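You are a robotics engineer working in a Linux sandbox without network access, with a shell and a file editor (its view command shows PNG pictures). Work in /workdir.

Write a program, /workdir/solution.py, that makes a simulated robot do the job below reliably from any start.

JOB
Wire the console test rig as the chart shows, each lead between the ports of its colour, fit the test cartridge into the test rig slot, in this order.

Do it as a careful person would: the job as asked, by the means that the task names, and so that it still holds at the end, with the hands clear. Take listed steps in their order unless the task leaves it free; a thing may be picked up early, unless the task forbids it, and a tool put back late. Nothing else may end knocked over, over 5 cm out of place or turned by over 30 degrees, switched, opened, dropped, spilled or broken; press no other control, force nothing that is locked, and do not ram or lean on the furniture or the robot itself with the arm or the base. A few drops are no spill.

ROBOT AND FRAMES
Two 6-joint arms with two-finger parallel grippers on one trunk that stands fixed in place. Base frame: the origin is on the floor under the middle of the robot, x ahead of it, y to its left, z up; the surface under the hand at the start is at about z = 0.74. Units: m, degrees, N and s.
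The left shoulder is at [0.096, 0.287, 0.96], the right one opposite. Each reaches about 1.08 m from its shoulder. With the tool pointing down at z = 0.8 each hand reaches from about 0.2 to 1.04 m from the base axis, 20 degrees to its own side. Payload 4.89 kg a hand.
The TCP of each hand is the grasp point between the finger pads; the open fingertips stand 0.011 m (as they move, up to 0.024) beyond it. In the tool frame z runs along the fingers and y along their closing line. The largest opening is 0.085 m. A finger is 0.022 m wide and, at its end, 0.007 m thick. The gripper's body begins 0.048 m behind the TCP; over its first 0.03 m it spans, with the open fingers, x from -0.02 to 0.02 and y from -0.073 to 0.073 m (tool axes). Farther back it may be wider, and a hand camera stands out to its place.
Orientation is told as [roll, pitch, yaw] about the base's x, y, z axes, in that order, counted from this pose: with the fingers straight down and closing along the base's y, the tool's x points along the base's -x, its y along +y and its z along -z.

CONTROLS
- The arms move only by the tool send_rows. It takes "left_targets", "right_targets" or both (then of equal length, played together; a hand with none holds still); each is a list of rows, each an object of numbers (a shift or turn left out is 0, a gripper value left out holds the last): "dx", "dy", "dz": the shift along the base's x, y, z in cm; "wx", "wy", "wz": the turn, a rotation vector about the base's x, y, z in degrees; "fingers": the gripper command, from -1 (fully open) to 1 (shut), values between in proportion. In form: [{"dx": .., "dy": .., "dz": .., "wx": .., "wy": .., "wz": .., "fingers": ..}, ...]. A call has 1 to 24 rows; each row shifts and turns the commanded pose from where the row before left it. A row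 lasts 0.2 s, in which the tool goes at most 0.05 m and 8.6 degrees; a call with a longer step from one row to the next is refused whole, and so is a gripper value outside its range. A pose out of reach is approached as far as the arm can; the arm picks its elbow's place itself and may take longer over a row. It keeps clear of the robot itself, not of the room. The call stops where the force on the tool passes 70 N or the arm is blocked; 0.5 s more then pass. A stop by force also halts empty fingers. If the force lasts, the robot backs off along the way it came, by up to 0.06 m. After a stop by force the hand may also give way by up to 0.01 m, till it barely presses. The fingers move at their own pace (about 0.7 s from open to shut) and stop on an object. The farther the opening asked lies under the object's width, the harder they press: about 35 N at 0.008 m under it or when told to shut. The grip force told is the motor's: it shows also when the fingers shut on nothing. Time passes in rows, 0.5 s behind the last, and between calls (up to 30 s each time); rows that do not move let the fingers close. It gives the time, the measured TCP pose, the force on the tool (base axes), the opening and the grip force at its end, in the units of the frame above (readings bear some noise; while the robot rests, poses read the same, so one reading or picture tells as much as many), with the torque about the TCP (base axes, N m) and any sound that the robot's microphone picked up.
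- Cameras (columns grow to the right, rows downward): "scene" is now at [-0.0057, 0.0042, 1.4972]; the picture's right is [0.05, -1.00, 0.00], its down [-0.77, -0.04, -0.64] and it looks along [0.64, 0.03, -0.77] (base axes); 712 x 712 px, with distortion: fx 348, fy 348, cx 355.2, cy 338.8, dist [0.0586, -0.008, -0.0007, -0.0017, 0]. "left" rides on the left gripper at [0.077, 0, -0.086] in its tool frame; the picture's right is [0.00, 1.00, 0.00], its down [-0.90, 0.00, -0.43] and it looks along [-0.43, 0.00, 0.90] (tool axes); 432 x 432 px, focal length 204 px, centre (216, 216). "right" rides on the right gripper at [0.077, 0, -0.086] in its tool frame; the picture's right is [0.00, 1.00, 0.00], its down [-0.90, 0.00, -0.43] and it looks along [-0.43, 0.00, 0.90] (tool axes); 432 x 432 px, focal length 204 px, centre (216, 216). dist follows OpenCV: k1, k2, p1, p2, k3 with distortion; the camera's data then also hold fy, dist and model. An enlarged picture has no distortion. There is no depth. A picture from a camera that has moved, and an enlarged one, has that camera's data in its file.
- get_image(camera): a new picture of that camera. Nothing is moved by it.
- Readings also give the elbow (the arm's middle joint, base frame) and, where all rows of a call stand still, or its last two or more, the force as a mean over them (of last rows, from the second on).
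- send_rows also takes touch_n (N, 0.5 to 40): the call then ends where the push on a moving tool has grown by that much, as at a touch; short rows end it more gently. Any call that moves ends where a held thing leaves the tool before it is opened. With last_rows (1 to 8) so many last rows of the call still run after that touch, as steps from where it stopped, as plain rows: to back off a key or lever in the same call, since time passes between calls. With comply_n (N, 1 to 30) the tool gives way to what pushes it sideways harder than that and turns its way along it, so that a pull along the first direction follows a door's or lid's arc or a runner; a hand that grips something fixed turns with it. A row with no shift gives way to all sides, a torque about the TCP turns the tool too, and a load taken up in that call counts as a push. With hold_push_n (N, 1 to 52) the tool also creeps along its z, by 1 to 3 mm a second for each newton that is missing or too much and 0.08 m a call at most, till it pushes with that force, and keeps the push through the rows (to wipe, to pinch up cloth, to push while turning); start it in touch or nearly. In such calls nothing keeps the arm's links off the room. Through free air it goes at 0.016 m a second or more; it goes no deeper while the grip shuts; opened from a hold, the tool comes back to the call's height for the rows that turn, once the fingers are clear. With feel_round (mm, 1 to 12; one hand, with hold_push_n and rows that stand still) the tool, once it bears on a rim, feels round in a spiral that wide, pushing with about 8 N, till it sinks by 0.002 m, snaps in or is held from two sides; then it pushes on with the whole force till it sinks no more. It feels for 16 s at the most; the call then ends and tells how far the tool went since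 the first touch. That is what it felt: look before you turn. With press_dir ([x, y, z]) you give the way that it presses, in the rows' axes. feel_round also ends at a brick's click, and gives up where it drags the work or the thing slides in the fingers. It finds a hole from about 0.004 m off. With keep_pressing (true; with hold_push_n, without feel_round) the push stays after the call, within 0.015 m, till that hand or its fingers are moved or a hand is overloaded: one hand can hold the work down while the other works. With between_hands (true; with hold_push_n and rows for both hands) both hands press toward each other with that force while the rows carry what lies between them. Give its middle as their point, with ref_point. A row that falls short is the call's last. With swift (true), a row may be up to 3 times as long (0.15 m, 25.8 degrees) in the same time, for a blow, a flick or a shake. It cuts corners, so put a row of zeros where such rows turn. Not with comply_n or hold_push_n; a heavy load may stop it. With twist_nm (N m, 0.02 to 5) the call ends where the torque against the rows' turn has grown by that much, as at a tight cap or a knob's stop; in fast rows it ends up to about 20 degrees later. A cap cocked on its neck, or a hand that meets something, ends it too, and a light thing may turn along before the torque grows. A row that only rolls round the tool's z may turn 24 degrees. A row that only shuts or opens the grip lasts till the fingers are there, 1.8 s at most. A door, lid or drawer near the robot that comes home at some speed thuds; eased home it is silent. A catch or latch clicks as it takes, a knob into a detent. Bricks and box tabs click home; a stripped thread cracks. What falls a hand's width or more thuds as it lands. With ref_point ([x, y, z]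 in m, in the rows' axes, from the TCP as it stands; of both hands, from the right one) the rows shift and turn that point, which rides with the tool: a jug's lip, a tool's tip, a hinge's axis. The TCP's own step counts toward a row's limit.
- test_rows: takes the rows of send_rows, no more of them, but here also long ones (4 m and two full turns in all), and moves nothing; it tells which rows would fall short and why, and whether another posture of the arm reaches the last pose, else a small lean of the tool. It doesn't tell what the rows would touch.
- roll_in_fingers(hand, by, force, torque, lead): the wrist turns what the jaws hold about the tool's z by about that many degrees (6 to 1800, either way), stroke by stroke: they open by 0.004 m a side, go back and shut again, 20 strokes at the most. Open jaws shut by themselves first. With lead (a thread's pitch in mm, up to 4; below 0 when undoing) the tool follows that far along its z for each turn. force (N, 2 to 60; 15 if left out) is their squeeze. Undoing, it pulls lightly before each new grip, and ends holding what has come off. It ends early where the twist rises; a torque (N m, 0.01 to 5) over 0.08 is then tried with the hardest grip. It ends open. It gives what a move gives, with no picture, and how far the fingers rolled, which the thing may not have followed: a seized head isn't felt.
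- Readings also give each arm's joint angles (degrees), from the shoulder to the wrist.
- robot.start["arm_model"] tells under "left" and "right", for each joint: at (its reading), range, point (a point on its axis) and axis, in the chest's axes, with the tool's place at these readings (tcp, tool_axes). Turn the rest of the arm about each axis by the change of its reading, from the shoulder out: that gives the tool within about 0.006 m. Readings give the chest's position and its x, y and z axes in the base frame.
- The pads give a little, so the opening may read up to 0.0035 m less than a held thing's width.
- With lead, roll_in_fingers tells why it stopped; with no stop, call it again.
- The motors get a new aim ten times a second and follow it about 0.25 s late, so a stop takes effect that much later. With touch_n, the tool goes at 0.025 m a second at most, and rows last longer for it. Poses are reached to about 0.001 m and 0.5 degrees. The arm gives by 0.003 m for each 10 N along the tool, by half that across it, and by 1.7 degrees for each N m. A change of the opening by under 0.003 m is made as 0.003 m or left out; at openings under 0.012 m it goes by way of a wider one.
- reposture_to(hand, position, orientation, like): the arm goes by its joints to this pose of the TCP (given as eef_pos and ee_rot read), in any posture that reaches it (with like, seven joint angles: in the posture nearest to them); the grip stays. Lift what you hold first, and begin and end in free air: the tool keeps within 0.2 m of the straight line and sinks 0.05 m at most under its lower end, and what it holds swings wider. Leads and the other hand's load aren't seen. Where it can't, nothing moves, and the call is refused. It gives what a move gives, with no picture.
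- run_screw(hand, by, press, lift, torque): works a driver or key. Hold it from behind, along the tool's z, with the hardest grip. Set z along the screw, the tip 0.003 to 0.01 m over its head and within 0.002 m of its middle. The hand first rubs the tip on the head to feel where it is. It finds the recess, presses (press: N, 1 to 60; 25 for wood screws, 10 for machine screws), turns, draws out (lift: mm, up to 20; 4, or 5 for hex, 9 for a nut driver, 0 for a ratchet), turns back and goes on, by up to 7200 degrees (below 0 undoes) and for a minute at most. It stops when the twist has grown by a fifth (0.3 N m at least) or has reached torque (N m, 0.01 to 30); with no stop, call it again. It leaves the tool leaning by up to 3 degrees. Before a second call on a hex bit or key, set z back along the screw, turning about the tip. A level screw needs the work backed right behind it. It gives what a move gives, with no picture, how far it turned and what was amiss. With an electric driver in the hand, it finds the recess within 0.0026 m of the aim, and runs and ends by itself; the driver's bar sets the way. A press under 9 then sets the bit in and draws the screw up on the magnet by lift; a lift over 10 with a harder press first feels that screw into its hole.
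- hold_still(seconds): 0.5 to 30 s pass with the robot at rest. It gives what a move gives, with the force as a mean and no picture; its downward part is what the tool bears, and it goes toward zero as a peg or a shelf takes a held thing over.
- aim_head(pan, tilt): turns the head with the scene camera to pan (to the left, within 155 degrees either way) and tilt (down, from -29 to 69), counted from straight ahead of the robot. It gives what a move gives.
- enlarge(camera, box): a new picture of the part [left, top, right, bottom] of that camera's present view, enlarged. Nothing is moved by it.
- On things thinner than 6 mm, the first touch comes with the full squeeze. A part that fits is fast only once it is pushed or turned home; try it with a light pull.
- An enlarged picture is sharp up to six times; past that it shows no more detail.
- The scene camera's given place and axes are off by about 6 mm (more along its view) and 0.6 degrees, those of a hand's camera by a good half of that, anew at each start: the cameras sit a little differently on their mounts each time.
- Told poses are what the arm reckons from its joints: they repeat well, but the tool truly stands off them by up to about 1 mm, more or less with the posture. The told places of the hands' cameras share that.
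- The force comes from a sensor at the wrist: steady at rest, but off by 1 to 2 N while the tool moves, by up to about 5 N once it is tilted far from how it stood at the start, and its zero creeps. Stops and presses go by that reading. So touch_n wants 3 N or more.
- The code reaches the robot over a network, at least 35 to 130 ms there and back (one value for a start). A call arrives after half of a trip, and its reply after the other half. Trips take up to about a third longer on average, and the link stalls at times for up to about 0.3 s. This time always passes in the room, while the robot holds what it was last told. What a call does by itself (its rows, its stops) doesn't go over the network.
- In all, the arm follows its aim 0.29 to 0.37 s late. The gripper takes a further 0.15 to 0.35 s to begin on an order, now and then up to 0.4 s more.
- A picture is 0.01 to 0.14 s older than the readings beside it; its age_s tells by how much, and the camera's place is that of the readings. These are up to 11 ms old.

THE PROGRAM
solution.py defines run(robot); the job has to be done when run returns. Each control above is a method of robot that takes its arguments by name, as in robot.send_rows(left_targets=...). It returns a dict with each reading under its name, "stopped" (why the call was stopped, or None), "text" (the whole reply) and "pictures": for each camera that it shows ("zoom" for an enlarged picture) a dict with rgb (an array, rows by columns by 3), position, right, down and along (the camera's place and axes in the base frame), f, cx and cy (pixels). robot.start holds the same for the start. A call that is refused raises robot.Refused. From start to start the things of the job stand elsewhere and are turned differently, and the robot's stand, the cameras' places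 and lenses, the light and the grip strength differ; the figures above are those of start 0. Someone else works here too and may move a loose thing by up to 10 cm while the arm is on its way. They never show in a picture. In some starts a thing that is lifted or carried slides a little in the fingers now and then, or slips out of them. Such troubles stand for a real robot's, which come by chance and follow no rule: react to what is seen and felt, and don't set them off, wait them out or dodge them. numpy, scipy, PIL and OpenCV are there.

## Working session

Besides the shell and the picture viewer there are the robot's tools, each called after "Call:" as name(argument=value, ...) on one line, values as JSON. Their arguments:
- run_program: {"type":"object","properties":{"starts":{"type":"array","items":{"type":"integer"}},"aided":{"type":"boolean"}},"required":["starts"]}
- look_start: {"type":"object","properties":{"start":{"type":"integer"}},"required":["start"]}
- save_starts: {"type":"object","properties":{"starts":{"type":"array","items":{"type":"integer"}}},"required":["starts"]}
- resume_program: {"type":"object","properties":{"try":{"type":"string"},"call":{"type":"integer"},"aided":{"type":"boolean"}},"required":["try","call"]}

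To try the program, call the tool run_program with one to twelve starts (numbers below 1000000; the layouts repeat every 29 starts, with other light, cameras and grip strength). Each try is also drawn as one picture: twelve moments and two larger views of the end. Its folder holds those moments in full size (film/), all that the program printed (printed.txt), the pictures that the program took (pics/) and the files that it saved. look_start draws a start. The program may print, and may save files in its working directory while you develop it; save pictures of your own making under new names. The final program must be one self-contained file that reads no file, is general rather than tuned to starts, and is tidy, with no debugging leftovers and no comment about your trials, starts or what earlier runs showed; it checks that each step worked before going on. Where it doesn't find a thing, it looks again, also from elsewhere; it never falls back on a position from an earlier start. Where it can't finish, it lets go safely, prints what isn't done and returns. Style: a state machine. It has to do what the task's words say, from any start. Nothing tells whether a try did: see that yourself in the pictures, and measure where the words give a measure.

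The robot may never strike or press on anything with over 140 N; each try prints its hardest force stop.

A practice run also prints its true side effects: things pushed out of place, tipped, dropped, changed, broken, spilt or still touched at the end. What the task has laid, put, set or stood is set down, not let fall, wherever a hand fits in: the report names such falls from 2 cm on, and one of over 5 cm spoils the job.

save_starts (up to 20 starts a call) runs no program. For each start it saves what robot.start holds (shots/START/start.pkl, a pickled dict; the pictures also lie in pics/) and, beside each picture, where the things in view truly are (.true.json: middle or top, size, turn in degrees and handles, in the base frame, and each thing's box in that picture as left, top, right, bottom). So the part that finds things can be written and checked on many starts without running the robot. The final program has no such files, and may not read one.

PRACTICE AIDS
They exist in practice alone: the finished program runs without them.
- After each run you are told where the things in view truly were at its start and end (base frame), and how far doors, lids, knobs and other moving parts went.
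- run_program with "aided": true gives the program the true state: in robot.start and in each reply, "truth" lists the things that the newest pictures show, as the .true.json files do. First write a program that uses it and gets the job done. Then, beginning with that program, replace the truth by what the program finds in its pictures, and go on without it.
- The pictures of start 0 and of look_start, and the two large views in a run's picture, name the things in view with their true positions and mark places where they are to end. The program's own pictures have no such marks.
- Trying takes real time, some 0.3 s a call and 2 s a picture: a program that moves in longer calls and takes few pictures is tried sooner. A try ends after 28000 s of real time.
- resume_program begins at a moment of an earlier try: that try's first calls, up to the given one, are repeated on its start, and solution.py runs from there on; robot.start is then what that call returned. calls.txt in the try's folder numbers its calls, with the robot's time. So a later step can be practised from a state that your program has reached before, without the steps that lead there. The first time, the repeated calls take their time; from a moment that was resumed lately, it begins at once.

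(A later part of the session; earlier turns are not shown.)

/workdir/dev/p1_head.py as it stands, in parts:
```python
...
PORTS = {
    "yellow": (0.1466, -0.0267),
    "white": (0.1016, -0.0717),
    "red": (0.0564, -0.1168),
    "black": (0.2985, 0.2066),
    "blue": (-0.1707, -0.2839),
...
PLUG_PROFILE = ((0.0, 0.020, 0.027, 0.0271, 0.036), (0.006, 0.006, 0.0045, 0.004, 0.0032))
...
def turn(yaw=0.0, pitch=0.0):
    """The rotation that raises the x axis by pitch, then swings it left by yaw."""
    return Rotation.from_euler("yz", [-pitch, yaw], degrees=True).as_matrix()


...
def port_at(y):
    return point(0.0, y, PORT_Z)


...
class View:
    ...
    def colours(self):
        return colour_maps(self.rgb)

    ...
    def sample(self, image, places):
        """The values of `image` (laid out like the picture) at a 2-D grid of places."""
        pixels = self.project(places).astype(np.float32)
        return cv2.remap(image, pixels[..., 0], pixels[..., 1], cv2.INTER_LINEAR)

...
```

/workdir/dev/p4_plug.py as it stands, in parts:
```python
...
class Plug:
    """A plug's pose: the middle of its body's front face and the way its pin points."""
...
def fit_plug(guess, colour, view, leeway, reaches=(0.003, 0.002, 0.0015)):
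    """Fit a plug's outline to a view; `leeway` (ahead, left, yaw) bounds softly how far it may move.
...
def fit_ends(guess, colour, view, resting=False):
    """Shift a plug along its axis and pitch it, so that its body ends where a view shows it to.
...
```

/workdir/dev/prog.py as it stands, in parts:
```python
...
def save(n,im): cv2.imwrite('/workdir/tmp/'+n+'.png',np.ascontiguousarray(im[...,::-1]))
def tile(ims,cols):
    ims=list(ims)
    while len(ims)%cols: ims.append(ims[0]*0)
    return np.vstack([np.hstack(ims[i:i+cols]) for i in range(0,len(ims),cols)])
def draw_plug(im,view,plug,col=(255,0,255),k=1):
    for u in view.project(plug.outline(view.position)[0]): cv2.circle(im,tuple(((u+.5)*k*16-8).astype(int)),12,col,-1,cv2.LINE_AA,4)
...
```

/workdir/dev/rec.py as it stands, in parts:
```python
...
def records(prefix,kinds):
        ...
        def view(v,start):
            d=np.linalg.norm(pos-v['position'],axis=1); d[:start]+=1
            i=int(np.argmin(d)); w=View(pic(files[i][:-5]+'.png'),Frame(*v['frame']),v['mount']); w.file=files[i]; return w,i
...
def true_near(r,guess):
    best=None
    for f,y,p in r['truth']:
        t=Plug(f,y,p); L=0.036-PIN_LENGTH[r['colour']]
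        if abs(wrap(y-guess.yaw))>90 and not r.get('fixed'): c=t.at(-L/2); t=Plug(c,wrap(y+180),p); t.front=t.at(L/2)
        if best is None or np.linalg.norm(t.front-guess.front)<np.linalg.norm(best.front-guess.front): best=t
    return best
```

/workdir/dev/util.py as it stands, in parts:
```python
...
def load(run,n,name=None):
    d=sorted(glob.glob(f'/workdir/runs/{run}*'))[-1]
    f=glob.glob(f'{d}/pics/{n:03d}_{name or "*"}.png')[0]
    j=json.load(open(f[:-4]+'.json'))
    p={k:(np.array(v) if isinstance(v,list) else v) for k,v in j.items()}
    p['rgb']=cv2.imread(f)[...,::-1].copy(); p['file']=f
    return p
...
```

View /workdir/tmp/a.png

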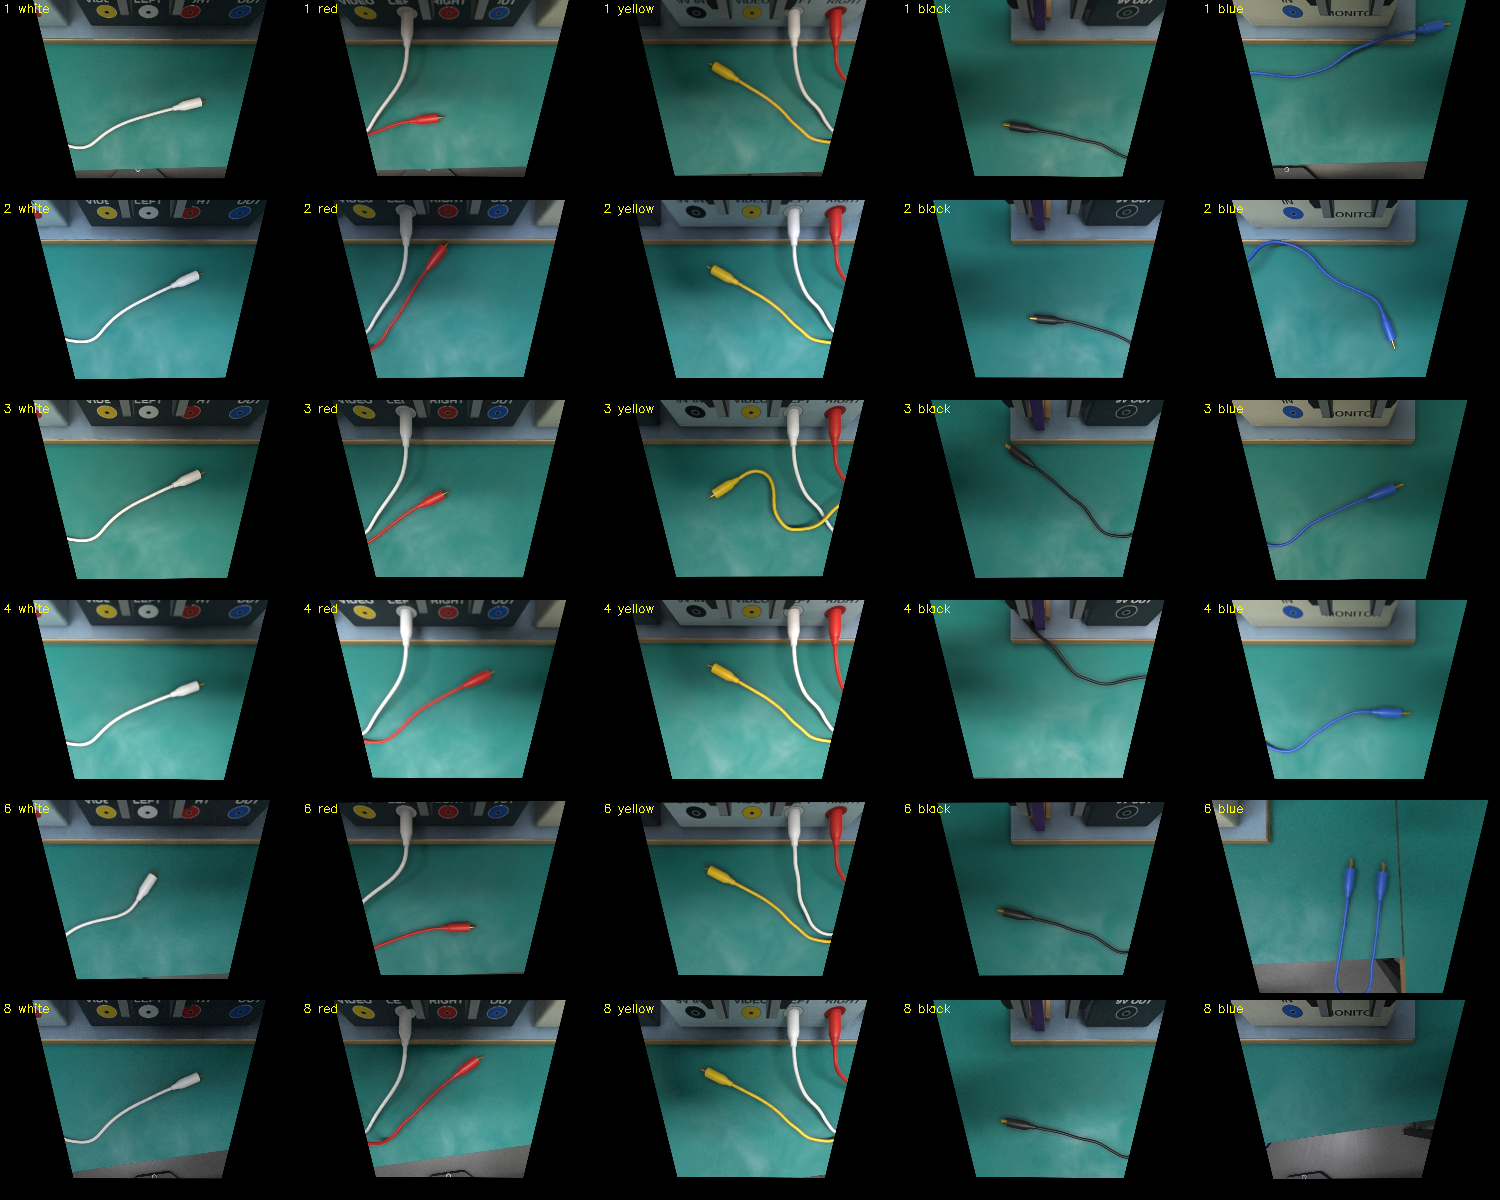

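```bash
cd /workdir; ls shots | head -40; ls shots/0 shots/0/pics; python3 - <<'E'
import json
t=json.load(open('/workdir/shots/0/pics/000_scene.true.json'))
for x in (t if isinstance(t,list) else t.get('things',t)): print(x)
E
grep -h ' spot ' runs/015_start*/log.txt | awk '$1<45' | awk '{print $4, $5, $6, $7}' | sort | head -70
```

```text
0
1
10
11
12
13
14
15
16
17
18
19
2
20
21
22
23
24
25
26
27
28
3
4
5
6
7
8
9
shots/0:
pics
start.pkl

shots/0/pics:
000_left.json
000_left.png
000_left.true.json
000_right.json
000_right.png
000_right.true.json
000_scene.json
000_scene.png
000_scene.true.json
{'name': 'patch lead', 'centre': [0.655, 0.533, 0.743], 'corners': [[0.598, 0.549, 0.742], [0.596, 0.516, 0.742], [0.727, 0.512, 0.746], [0.727, 0.554, 0.746]], 'top_z': 0.746, 'box': [170, 304, 201, 341]}
{'name': 'power plug', 'centre': [0.749, 0.554, 0.746], 'size': [0.012, 0.012, 0.046], 'yaw': -90.0, 'tilt': 90, 'foot_top_z': [0.74, 0.752], 'box': [185, 294, 192, 305]}
{'name': 'power plug', 'centre': [0.749, 0.512, 0.746], 'size': [0.012, 0.012, 0.046], 'yaw': -90.0, 'tilt': 90, 'foot_top_z': [0.74, 0.752], 'box': [199, 294, 205, 305]}
{'name': 'patch lead', 'centre': [0.656, 0.601, 0.743], 'corners': [[0.603, 0.618, 0.742], [0.602, 0.583, 0.742], [0.727, 0.58, 0.746], [0.727, 0.622, 0.746]], 'top_z': 0.746, 'box': [146, 303, 178, 339]}
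{'name': 'phono plug', 'centre': [0.748, 0.622, 0.746], 'size': [0.012, 0.012, 0.045], 'yaw': -90.0, 'tilt': 90, 'foot_top_z': [0.74, 0.752], 'box': [162, 293, 169, 304]}
{'name': 'phono plug', 'centre': [0.748, 0.58, 0.746], 'size': [0.012, 0.012, 0.045], 'yaw': -90.0, 'tilt': 90, 'foot_top_z': [0.74, 0.752], 'box': [176, 294, 184, 305]}
{'name': 'patch lead', 'centre': [0.795, 0.581, 0.746], 'corners': [[0.766, 0.58, 0.742], [0.805, 0.549, 0.75], [0.831, 0.586, 0.746], [0.781, 0.611, 0.742]], 'top_z': 0.754, 'box': [173, 281, 196, 297]}
{'name': 'phono plug', 'centre': [0.848, 0.573, 0.746], 'size': [0.012, 0.012, 0.045], 'yaw': -125.0, 'tilt': 90, 'foot_top_z': [0.74, 0.752], 'box': [187, 273, 199, 282]}
{'name': 'phono plug', 'centre': [0.824, 0.539, 0.746], 'size': [0.012, 0.012, 0.045], 'yaw': -125.0, 'tilt': 90, 'foot_top_z': [0.74, 0.753], 'box': [194, 279, 208, 288]}
{'name': 'patch lead', 'centre': [0.583, -0.475, 0.743], 'corners': [[0.525, -0.485, 0.742], [0.537, -0.515, 0.742], [0.657, -0.464, 0.746], [0.64, -0.426, 0.746]], 'top_z': 0.746, 'box': [522, 336, 569, 379]}
{'name': 'phono plug', 'centre': [0.659, -0.417, 0.746], 'size': [0.012, 0.012, 0.045], 'yaw': -65.0, 'tilt': 90, 'foot_top_z': [0.74, 0.752], 'box': [512, 329, 523, 342]}
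{'name': 'phono plug', 'centre': [0.677, -0.455, 0.746], 'size': [0.012, 0.012, 0.045], 'yaw': -65.0, 'tilt': 90, 'foot_top_z': [0.74, 0.753], 'box': [524, 325, 536, 337]}
{'name': 'patch lead', 'centre': [0.756, -0.552, 0.743], 'corners': [[0.698, -0.55, 0.742], [0.707, -0.584, 0.742], [0.831, -0.55, 0.746], [0.818, -0.51, 0.746]], 'top_z': 0.746, 'box': [536, 294, 574, 330]}
{'name': 'monitor plug', 'centre': [0.84, -0.502, 0.746], 'size': [0.012, 0.012, 0.05], 'yaw': -72.0, 'tilt': 90, 'foot_top_z': [0.74, 0.752], 'box': [527, 287, 537, 298]}
{'name': 'monitor plug', 'centre': [0.854, -0.542, 0.746], 'size': [0.012, 0.012, 0.05], 'yaw': -72.0, 'tilt': 90, 'foot_top_z': [0.74, 0.752], 'box': [538, 284, 549, 296]}
{'name': 'test cartridge', 'centre': [0.818, 0.417, 0.785], 'size': [0.07, 0.012, 0.062], 'yaw': -1.0, 'tilt': 0, 'foot_top_z': [0.754, 0.816], 'box': [228, 261, 243, 292]}
black [-0.0138 0.4734 0.746
black [-0.019 0.4885 0.746
black [-0.0278 0.5281 0.746
black [-0.0296 0.48 0.746
black [-0.0507 0.4573 0.746
black [-0.0528 0.5128 0.746
black [-0.0553 0.4987 0.746
black [-0.0633 0.4948 0.746
black [0.0027 0.4689 0.746
black [0.0299 0.4745 0.746
black [0.0436 0.4971 0.746
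black [0.0703 0.5185 0.746
blue [ 0.0572 -0.5221
blue [ 0.063 -0.4997
blue [ 0.0733 -0.5194
blue [ 0.0842 -0.4984
blue [ 0.093 -0.4913
blue [ 0.0978 -0.5204
blue [ 0.1251 -0.5659
blue [ 0.1598 -0.5277
blue [ 0.1674 -0.5425
blue [-0.0027 -0.5706 0.746
blue [-0.0285 -0.5529 0.746
blue [-0.0496 -0.5338 0.746
red [-0.0054 0.5444 0.746
red [-0.0211 0.5549 0.746
red [-0.0278 0.5961 0.746
red [-0.0903 0.5277 0.746
red [-0.0943 0.4721 0.746
red [-0.1106 0.5897 0.746
red [-0.1472 0.5271 0.746
red [0.0052 0.6107 0.746
red [0.0065 0.5301 0.746
red [0.0103 0.5555 0.746
red [0.0114 0.5354 0.746
red [0.0298 0.6042 0.746
white [ 0.0323 -0.4573
white [ 0.0755 -0.5114
white [ 0.0763 -0.5433
white [ 0.0954 -0.4835
white [ 0.2378 -0.5077
white [-0.0126 -0.4646 0.746
white [-0.0262 -0.4748 0.746
white [-0.0422 -0.476 0.746
white [-0.0423 -0.4741 0.746
white [-0.05 -0.455 0.746]
white [-0.0936 -0.4411 0.746
white [-0.1051 -0.4353 0.746
yellow [-0.0112 0.5801 0.746
yellow [0.1297 0.5647 0.746
yellow [0.1633 0.5656 0.746
yellow [0.1936 0.4203 0.746
yellow [0.1984 0.396 0.746
yellow [0.2166 0.5697 0.746
yellow [0.2264 0.4399 0.746
yellow [0.2288 0.5676 0.746
yellow [0.2312 0.4377 0.746
yellow [0.2396 0.4873 0.746
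yellow [0.2689 0.4392 0.746
yellow [0.2889 0.4426 0.746
```

```bash
cd /workdir/dev; cat t6.py; cat > t8.py <<'E'
from rec import *
ims=[]
for run,col,n in (('015_start0','yellow',1),('016_start0','yellow',2),('015_start4','black',2),('015_start9','yellow',0),('015_start9','red',1)):
    R=[r for r in records(run[:3],('close','found')) if r['run']==run and r['colour']==col]
    for r in [r for r in R if r['kind']=='close'][:n]:
        v=r['view']; g=Plug(*r['guess']); im=v.rgb.copy()
        flat,rim,sides=fit_plug(g,col,v,(0.003,0.002,4.0))
        p=fit_ends(flat,col,v,resting=True); p,rim2,sides2=fit_plug(p,col,v,(0.0001,0.001,3.0),(0.0015,))
        t=true_near(r,g)
        print(run,col,round(rim,2),round(sides,2),(flat.front-t.front)@turn(t.yaw)*1000,'|',round(rim2,2),round(sides2,2),(p.front-t.front)@turn(t.yaw)*1000,p.pitch,t.pitch)
        draw_plug(im,v,flat); draw_plug(im,v,p,(0,255,255)); ims.append(cv2.resize(im,(440,440)))
save('a',tile(ims,3))
E
python3 t8.py
```

```text
from rec import *
from collections import defaultdict
R=records(sys.argv[1],('close','inhand')); S=defaultdict(list)
for r in R:
    g=Plug(*r['guess']); v=r['view']; c=r['colour']
    if r['kind']=='close':
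        p,_,_=fit_plug(g,c,v,(0.003,0.002,4.0)); p=fit_ends(p,c,v,resting=True); p,rim,sides=fit_plug(p,c,v,(0.0001,0.001,3.0),(0.0015,))
    else:
        p=fit_ends(g,c,v); _,rim,sides=fit_plug(p,c,v,(0.001,0.001,1.0))
    t=true_near(r,p)
    if t is None: continue
    e=(p.front-t.front)@turn(p.yaw)*1000
    S[r['kind'],c].append([*e,p.pitch-t.pitch,rim,sides,t.pitch,g.pitch-t.pitch])
    if abs(p.pitch-t.pitch)>5 or rim<.3 or sides<.4: print(r['run'],r['kind'],c,os.path.basename(v.file)[:3],e.round(1),round(p.pitch-t.pitch,1),rim,round(sides,2),'true',t.pitch)
for k in sorted(S):
    a=np.array(S[k]); print(k,len(a),'med',np.median(a,0).round(1),'sd',a.std(0).round(1))
015_start0 yellow 0.8 1.0 [1.014  0.6554 1.8435] | 0.0 0.48 [-12.2986   0.9993  11.1632] 19.999999999999996 0
016_start0 yellow 0.8 1.0 [0.8613 0.775  1.5285] | 0.0 0.48 [-12.4358   1.184   10.8482] 19.999999999999996 0
016_start0 yellow 0.8 0.85 [0.6332 0.4125 1.5285] | 0.8 0.83 [-0.3467  0.4511  4.3192] 8.213876205162528 0
015_start4 black 1.0 1.0 [ 0.987  -0.4038 -0.4485] | 1.0 0.98 [ 0.5416 -0.3986  1.0003] 4.206090531797367 0
015_start4 black 1.0 1.0 [ 0.0251 -0.5267 -0.4485] | 1.0 1.0 [-0.4246 -0.5251  1.0331] 4.303022569534231 0
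015_start9 red 1.0 1.0 [ 1.1308 -0.8545  0.1358] | 1.0 1.0 [ 1.2814 -0.8362  0.6723] 1.54887008629269 0
```

View /workdir/tmp/a.png

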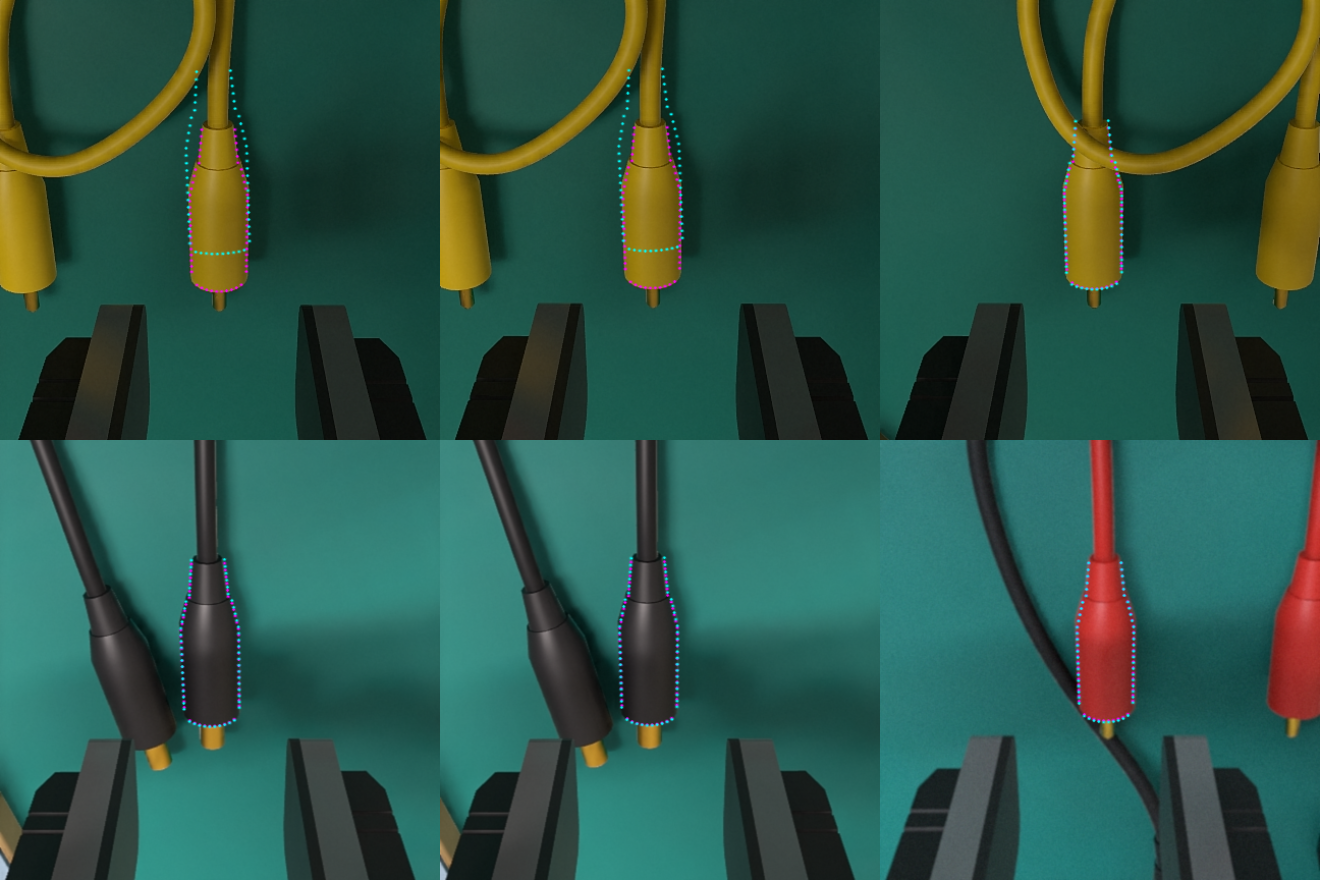

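```bash
cd /workdir/dev; cat > t9.py <<'E'
from rec import *
R=records('015',('wiring',))
ims=[]
for r in R:
    if r['run'] in ('015_start3','015_start8','015_start10'):
        im=r['view'].rgb.copy()
        for ys in PORTS.values():
            for y in ys: draw_plug(im,r['view'],Plug(port_at(y),0.0))
        ims.append(cv2.resize(im,(380,380)))
save('a',tile(ims,4))
E
python3 t9.py
```

```text
(no output)
```

View /workdir/tmp/a.png

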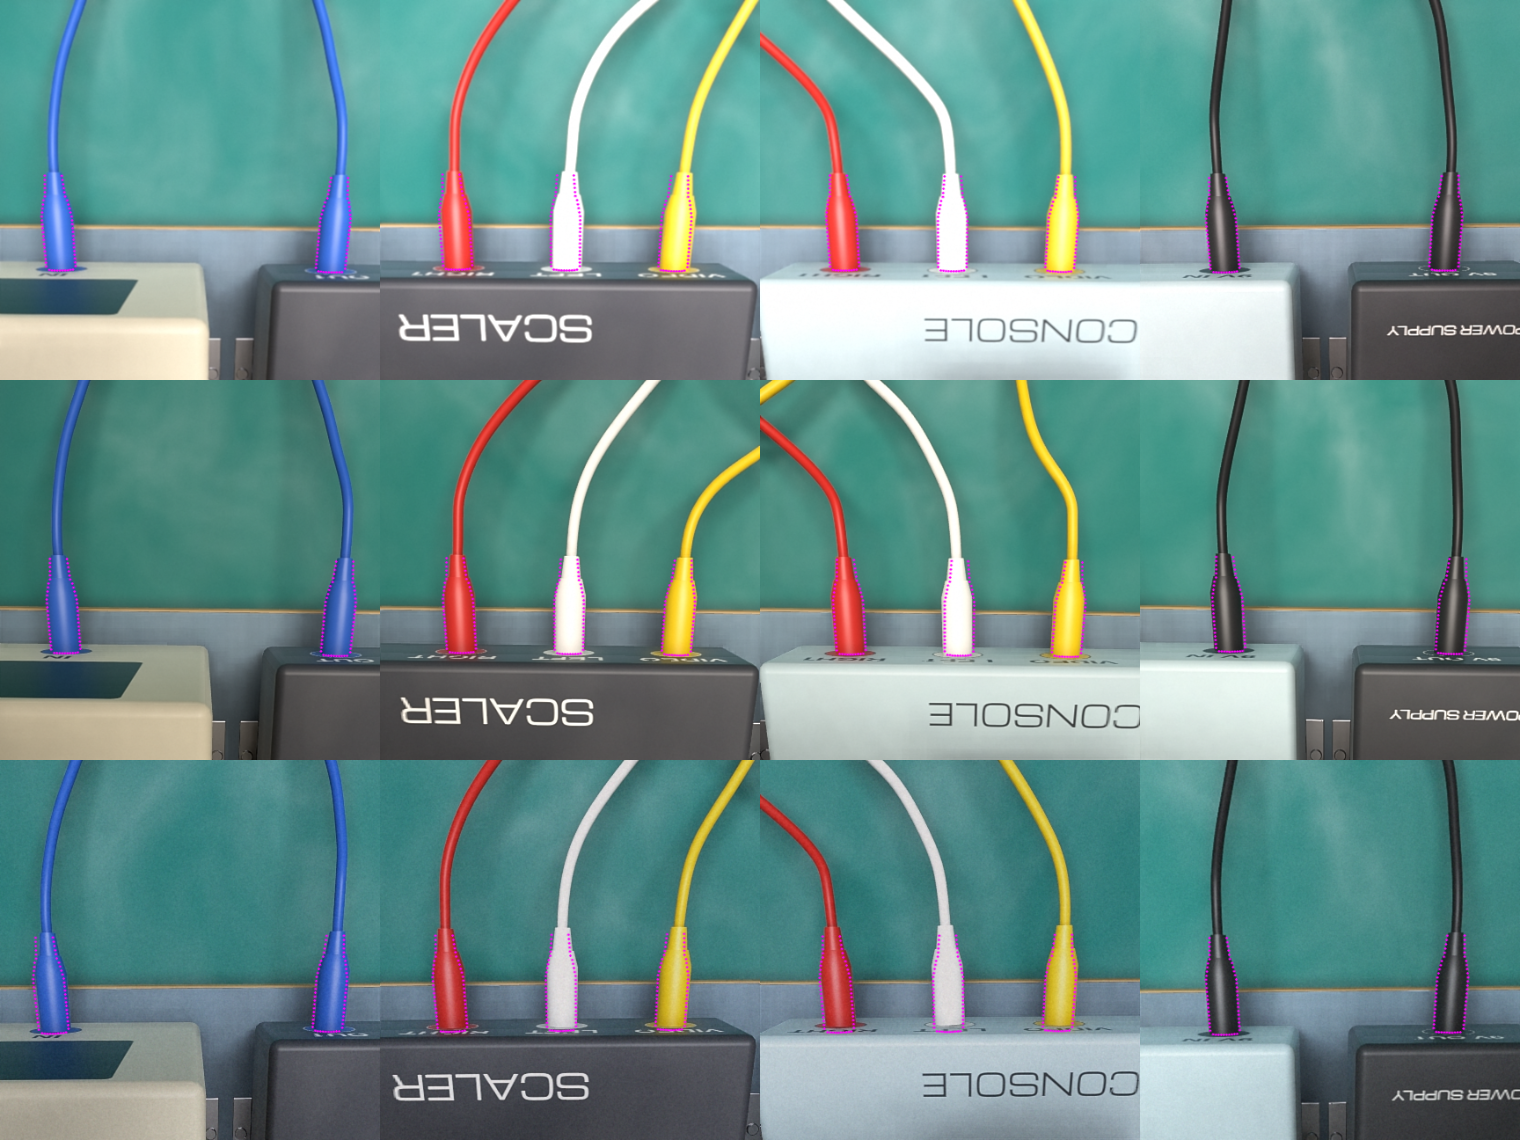

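```bash
cd /workdir/dev; cat > t10.py <<'E'
from rec import *
from collections import defaultdict
def gap_at_port(view, colour, y):
    step = 0.0005
    behind, left = np.arange(40, 104) * step, np.arange(-20, 21) * step
    image = view.colours["grey" if colour in ("white", "black") else colour]
    radii = view.sample(image, port_at(y) - behind[:, None, None] * X + left[:, None] * Y).sum(axis=1) * step / 2
    gaps = np.arange(-6, 24) * step
    misses = radii - np.interp(behind - gaps[:, None], *PLUG_PROFILE, right=0.0021)
    misses = abs(misses - np.median(misses, axis=1, keepdims=True)).mean(axis=1)
    return gaps[misses.argmin()], misses.min(), radii[:30].mean()
R=records(sys.argv[1],('wiring',)); S=defaultdict(list)
for r in R:
    for c,ys in PORTS.items():
        for y in ys:
            if abs(y-r['middle'])<0.062: S[c].append(np.array(gap_at_port(r['view'],c,y))*1000)
for c in S:
    a=np.array(S[c]); print(c,len(a),a.min(0).round(2),np.median(a,0).round(2),a.max(0).round(2))
E
python3 t10.py 015; cd ..; grep -h MOVE runs/015_start*/log.txt | cut -c1-200
```

```text
blue 18 [-1.5   0.13  3.81] [0.5  0.16 4.57] [2.   0.22 4.97]
yellow 18 [-2.    0.13  3.99] [0.5  0.15 4.75] [3.   0.19 4.96]
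white 18 [0.   0.12 4.73] [1.   0.16 5.03] [4.   0.27 5.35]
red 18 [0.   0.13 4.14] [0.5  0.15 4.55] [3.   0.17 4.91]
black 18 [0.   0.13 4.22] [1.   0.16 4.43] [2.   0.26 4.58]
168 283.0 MOVE left True [-2.1  1.9 -1. ] 0.2 Pose(position=array([0.0753, 0.5434, 0.934 ]), yaw=0.0, pitch=np.float64(0.0))
174 291.4 MOVE left True [-2.8  2.   0.2] 0.3 Pose(position=array([0.0548, 0.553 , 0.8149]), yaw=np.float64(-34.631778217235166), pitch=np.float64(5.0))
273 452.6 MOVE left True [-1.   0.2  8.1] 0.6 Pose(position=array([0.0555, 0.1316, 0.872 ]), yaw=np.float64(-90.0), pitch=0)
313 544.1 MOVE left True [-1.3  0.5  9. ] 0.5 Pose(position=array([0.0555, 0.1304, 0.8719]), yaw=np.float64(-90.0), pitch=0)
424 701.3 MOVE left True [0.1 0.1 8.4] 0.3 Pose(position=array([0.0555, 0.1314, 0.872 ]), yaw=np.float64(-90.0), pitch=0)
116 198.7 MOVE left True [-8.4  0.1 -0. ] 1.0 Pose(position=array([-0.0173, -0.1168,  0.8052]), yaw=0.0, pitch=np.float64(26.22809428616251))
274 475.9 MOVE left True [-0.7 -0.3  8. ] 0.5 Pose(position=array([0.0555, 0.1316, 0.8722]), yaw=np.float64(-90.0), pitch=0)
116 197.4 MOVE left True [-7.1 -0.3 -0.4] 1.2 Pose(position=array([-0.0193, -0.1168,  0.806 ]), yaw=0.0, pitch=np.float64(29.735466199540568))
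159 270.9 MOVE left True [-6.5 -0.6 -0.5] 1.1 Pose(position=array([-0.0186,  0.1466,  0.8061]), yaw=0.0, pitch=np.float64(29.453761775812588))
408 695.6 MOVE left True [-0.3 -0.6  8.7] 0.4 Pose(position=array([0.0555, 0.1308, 0.8721]), yaw=np.float64(-90.0), pitch=0)
```

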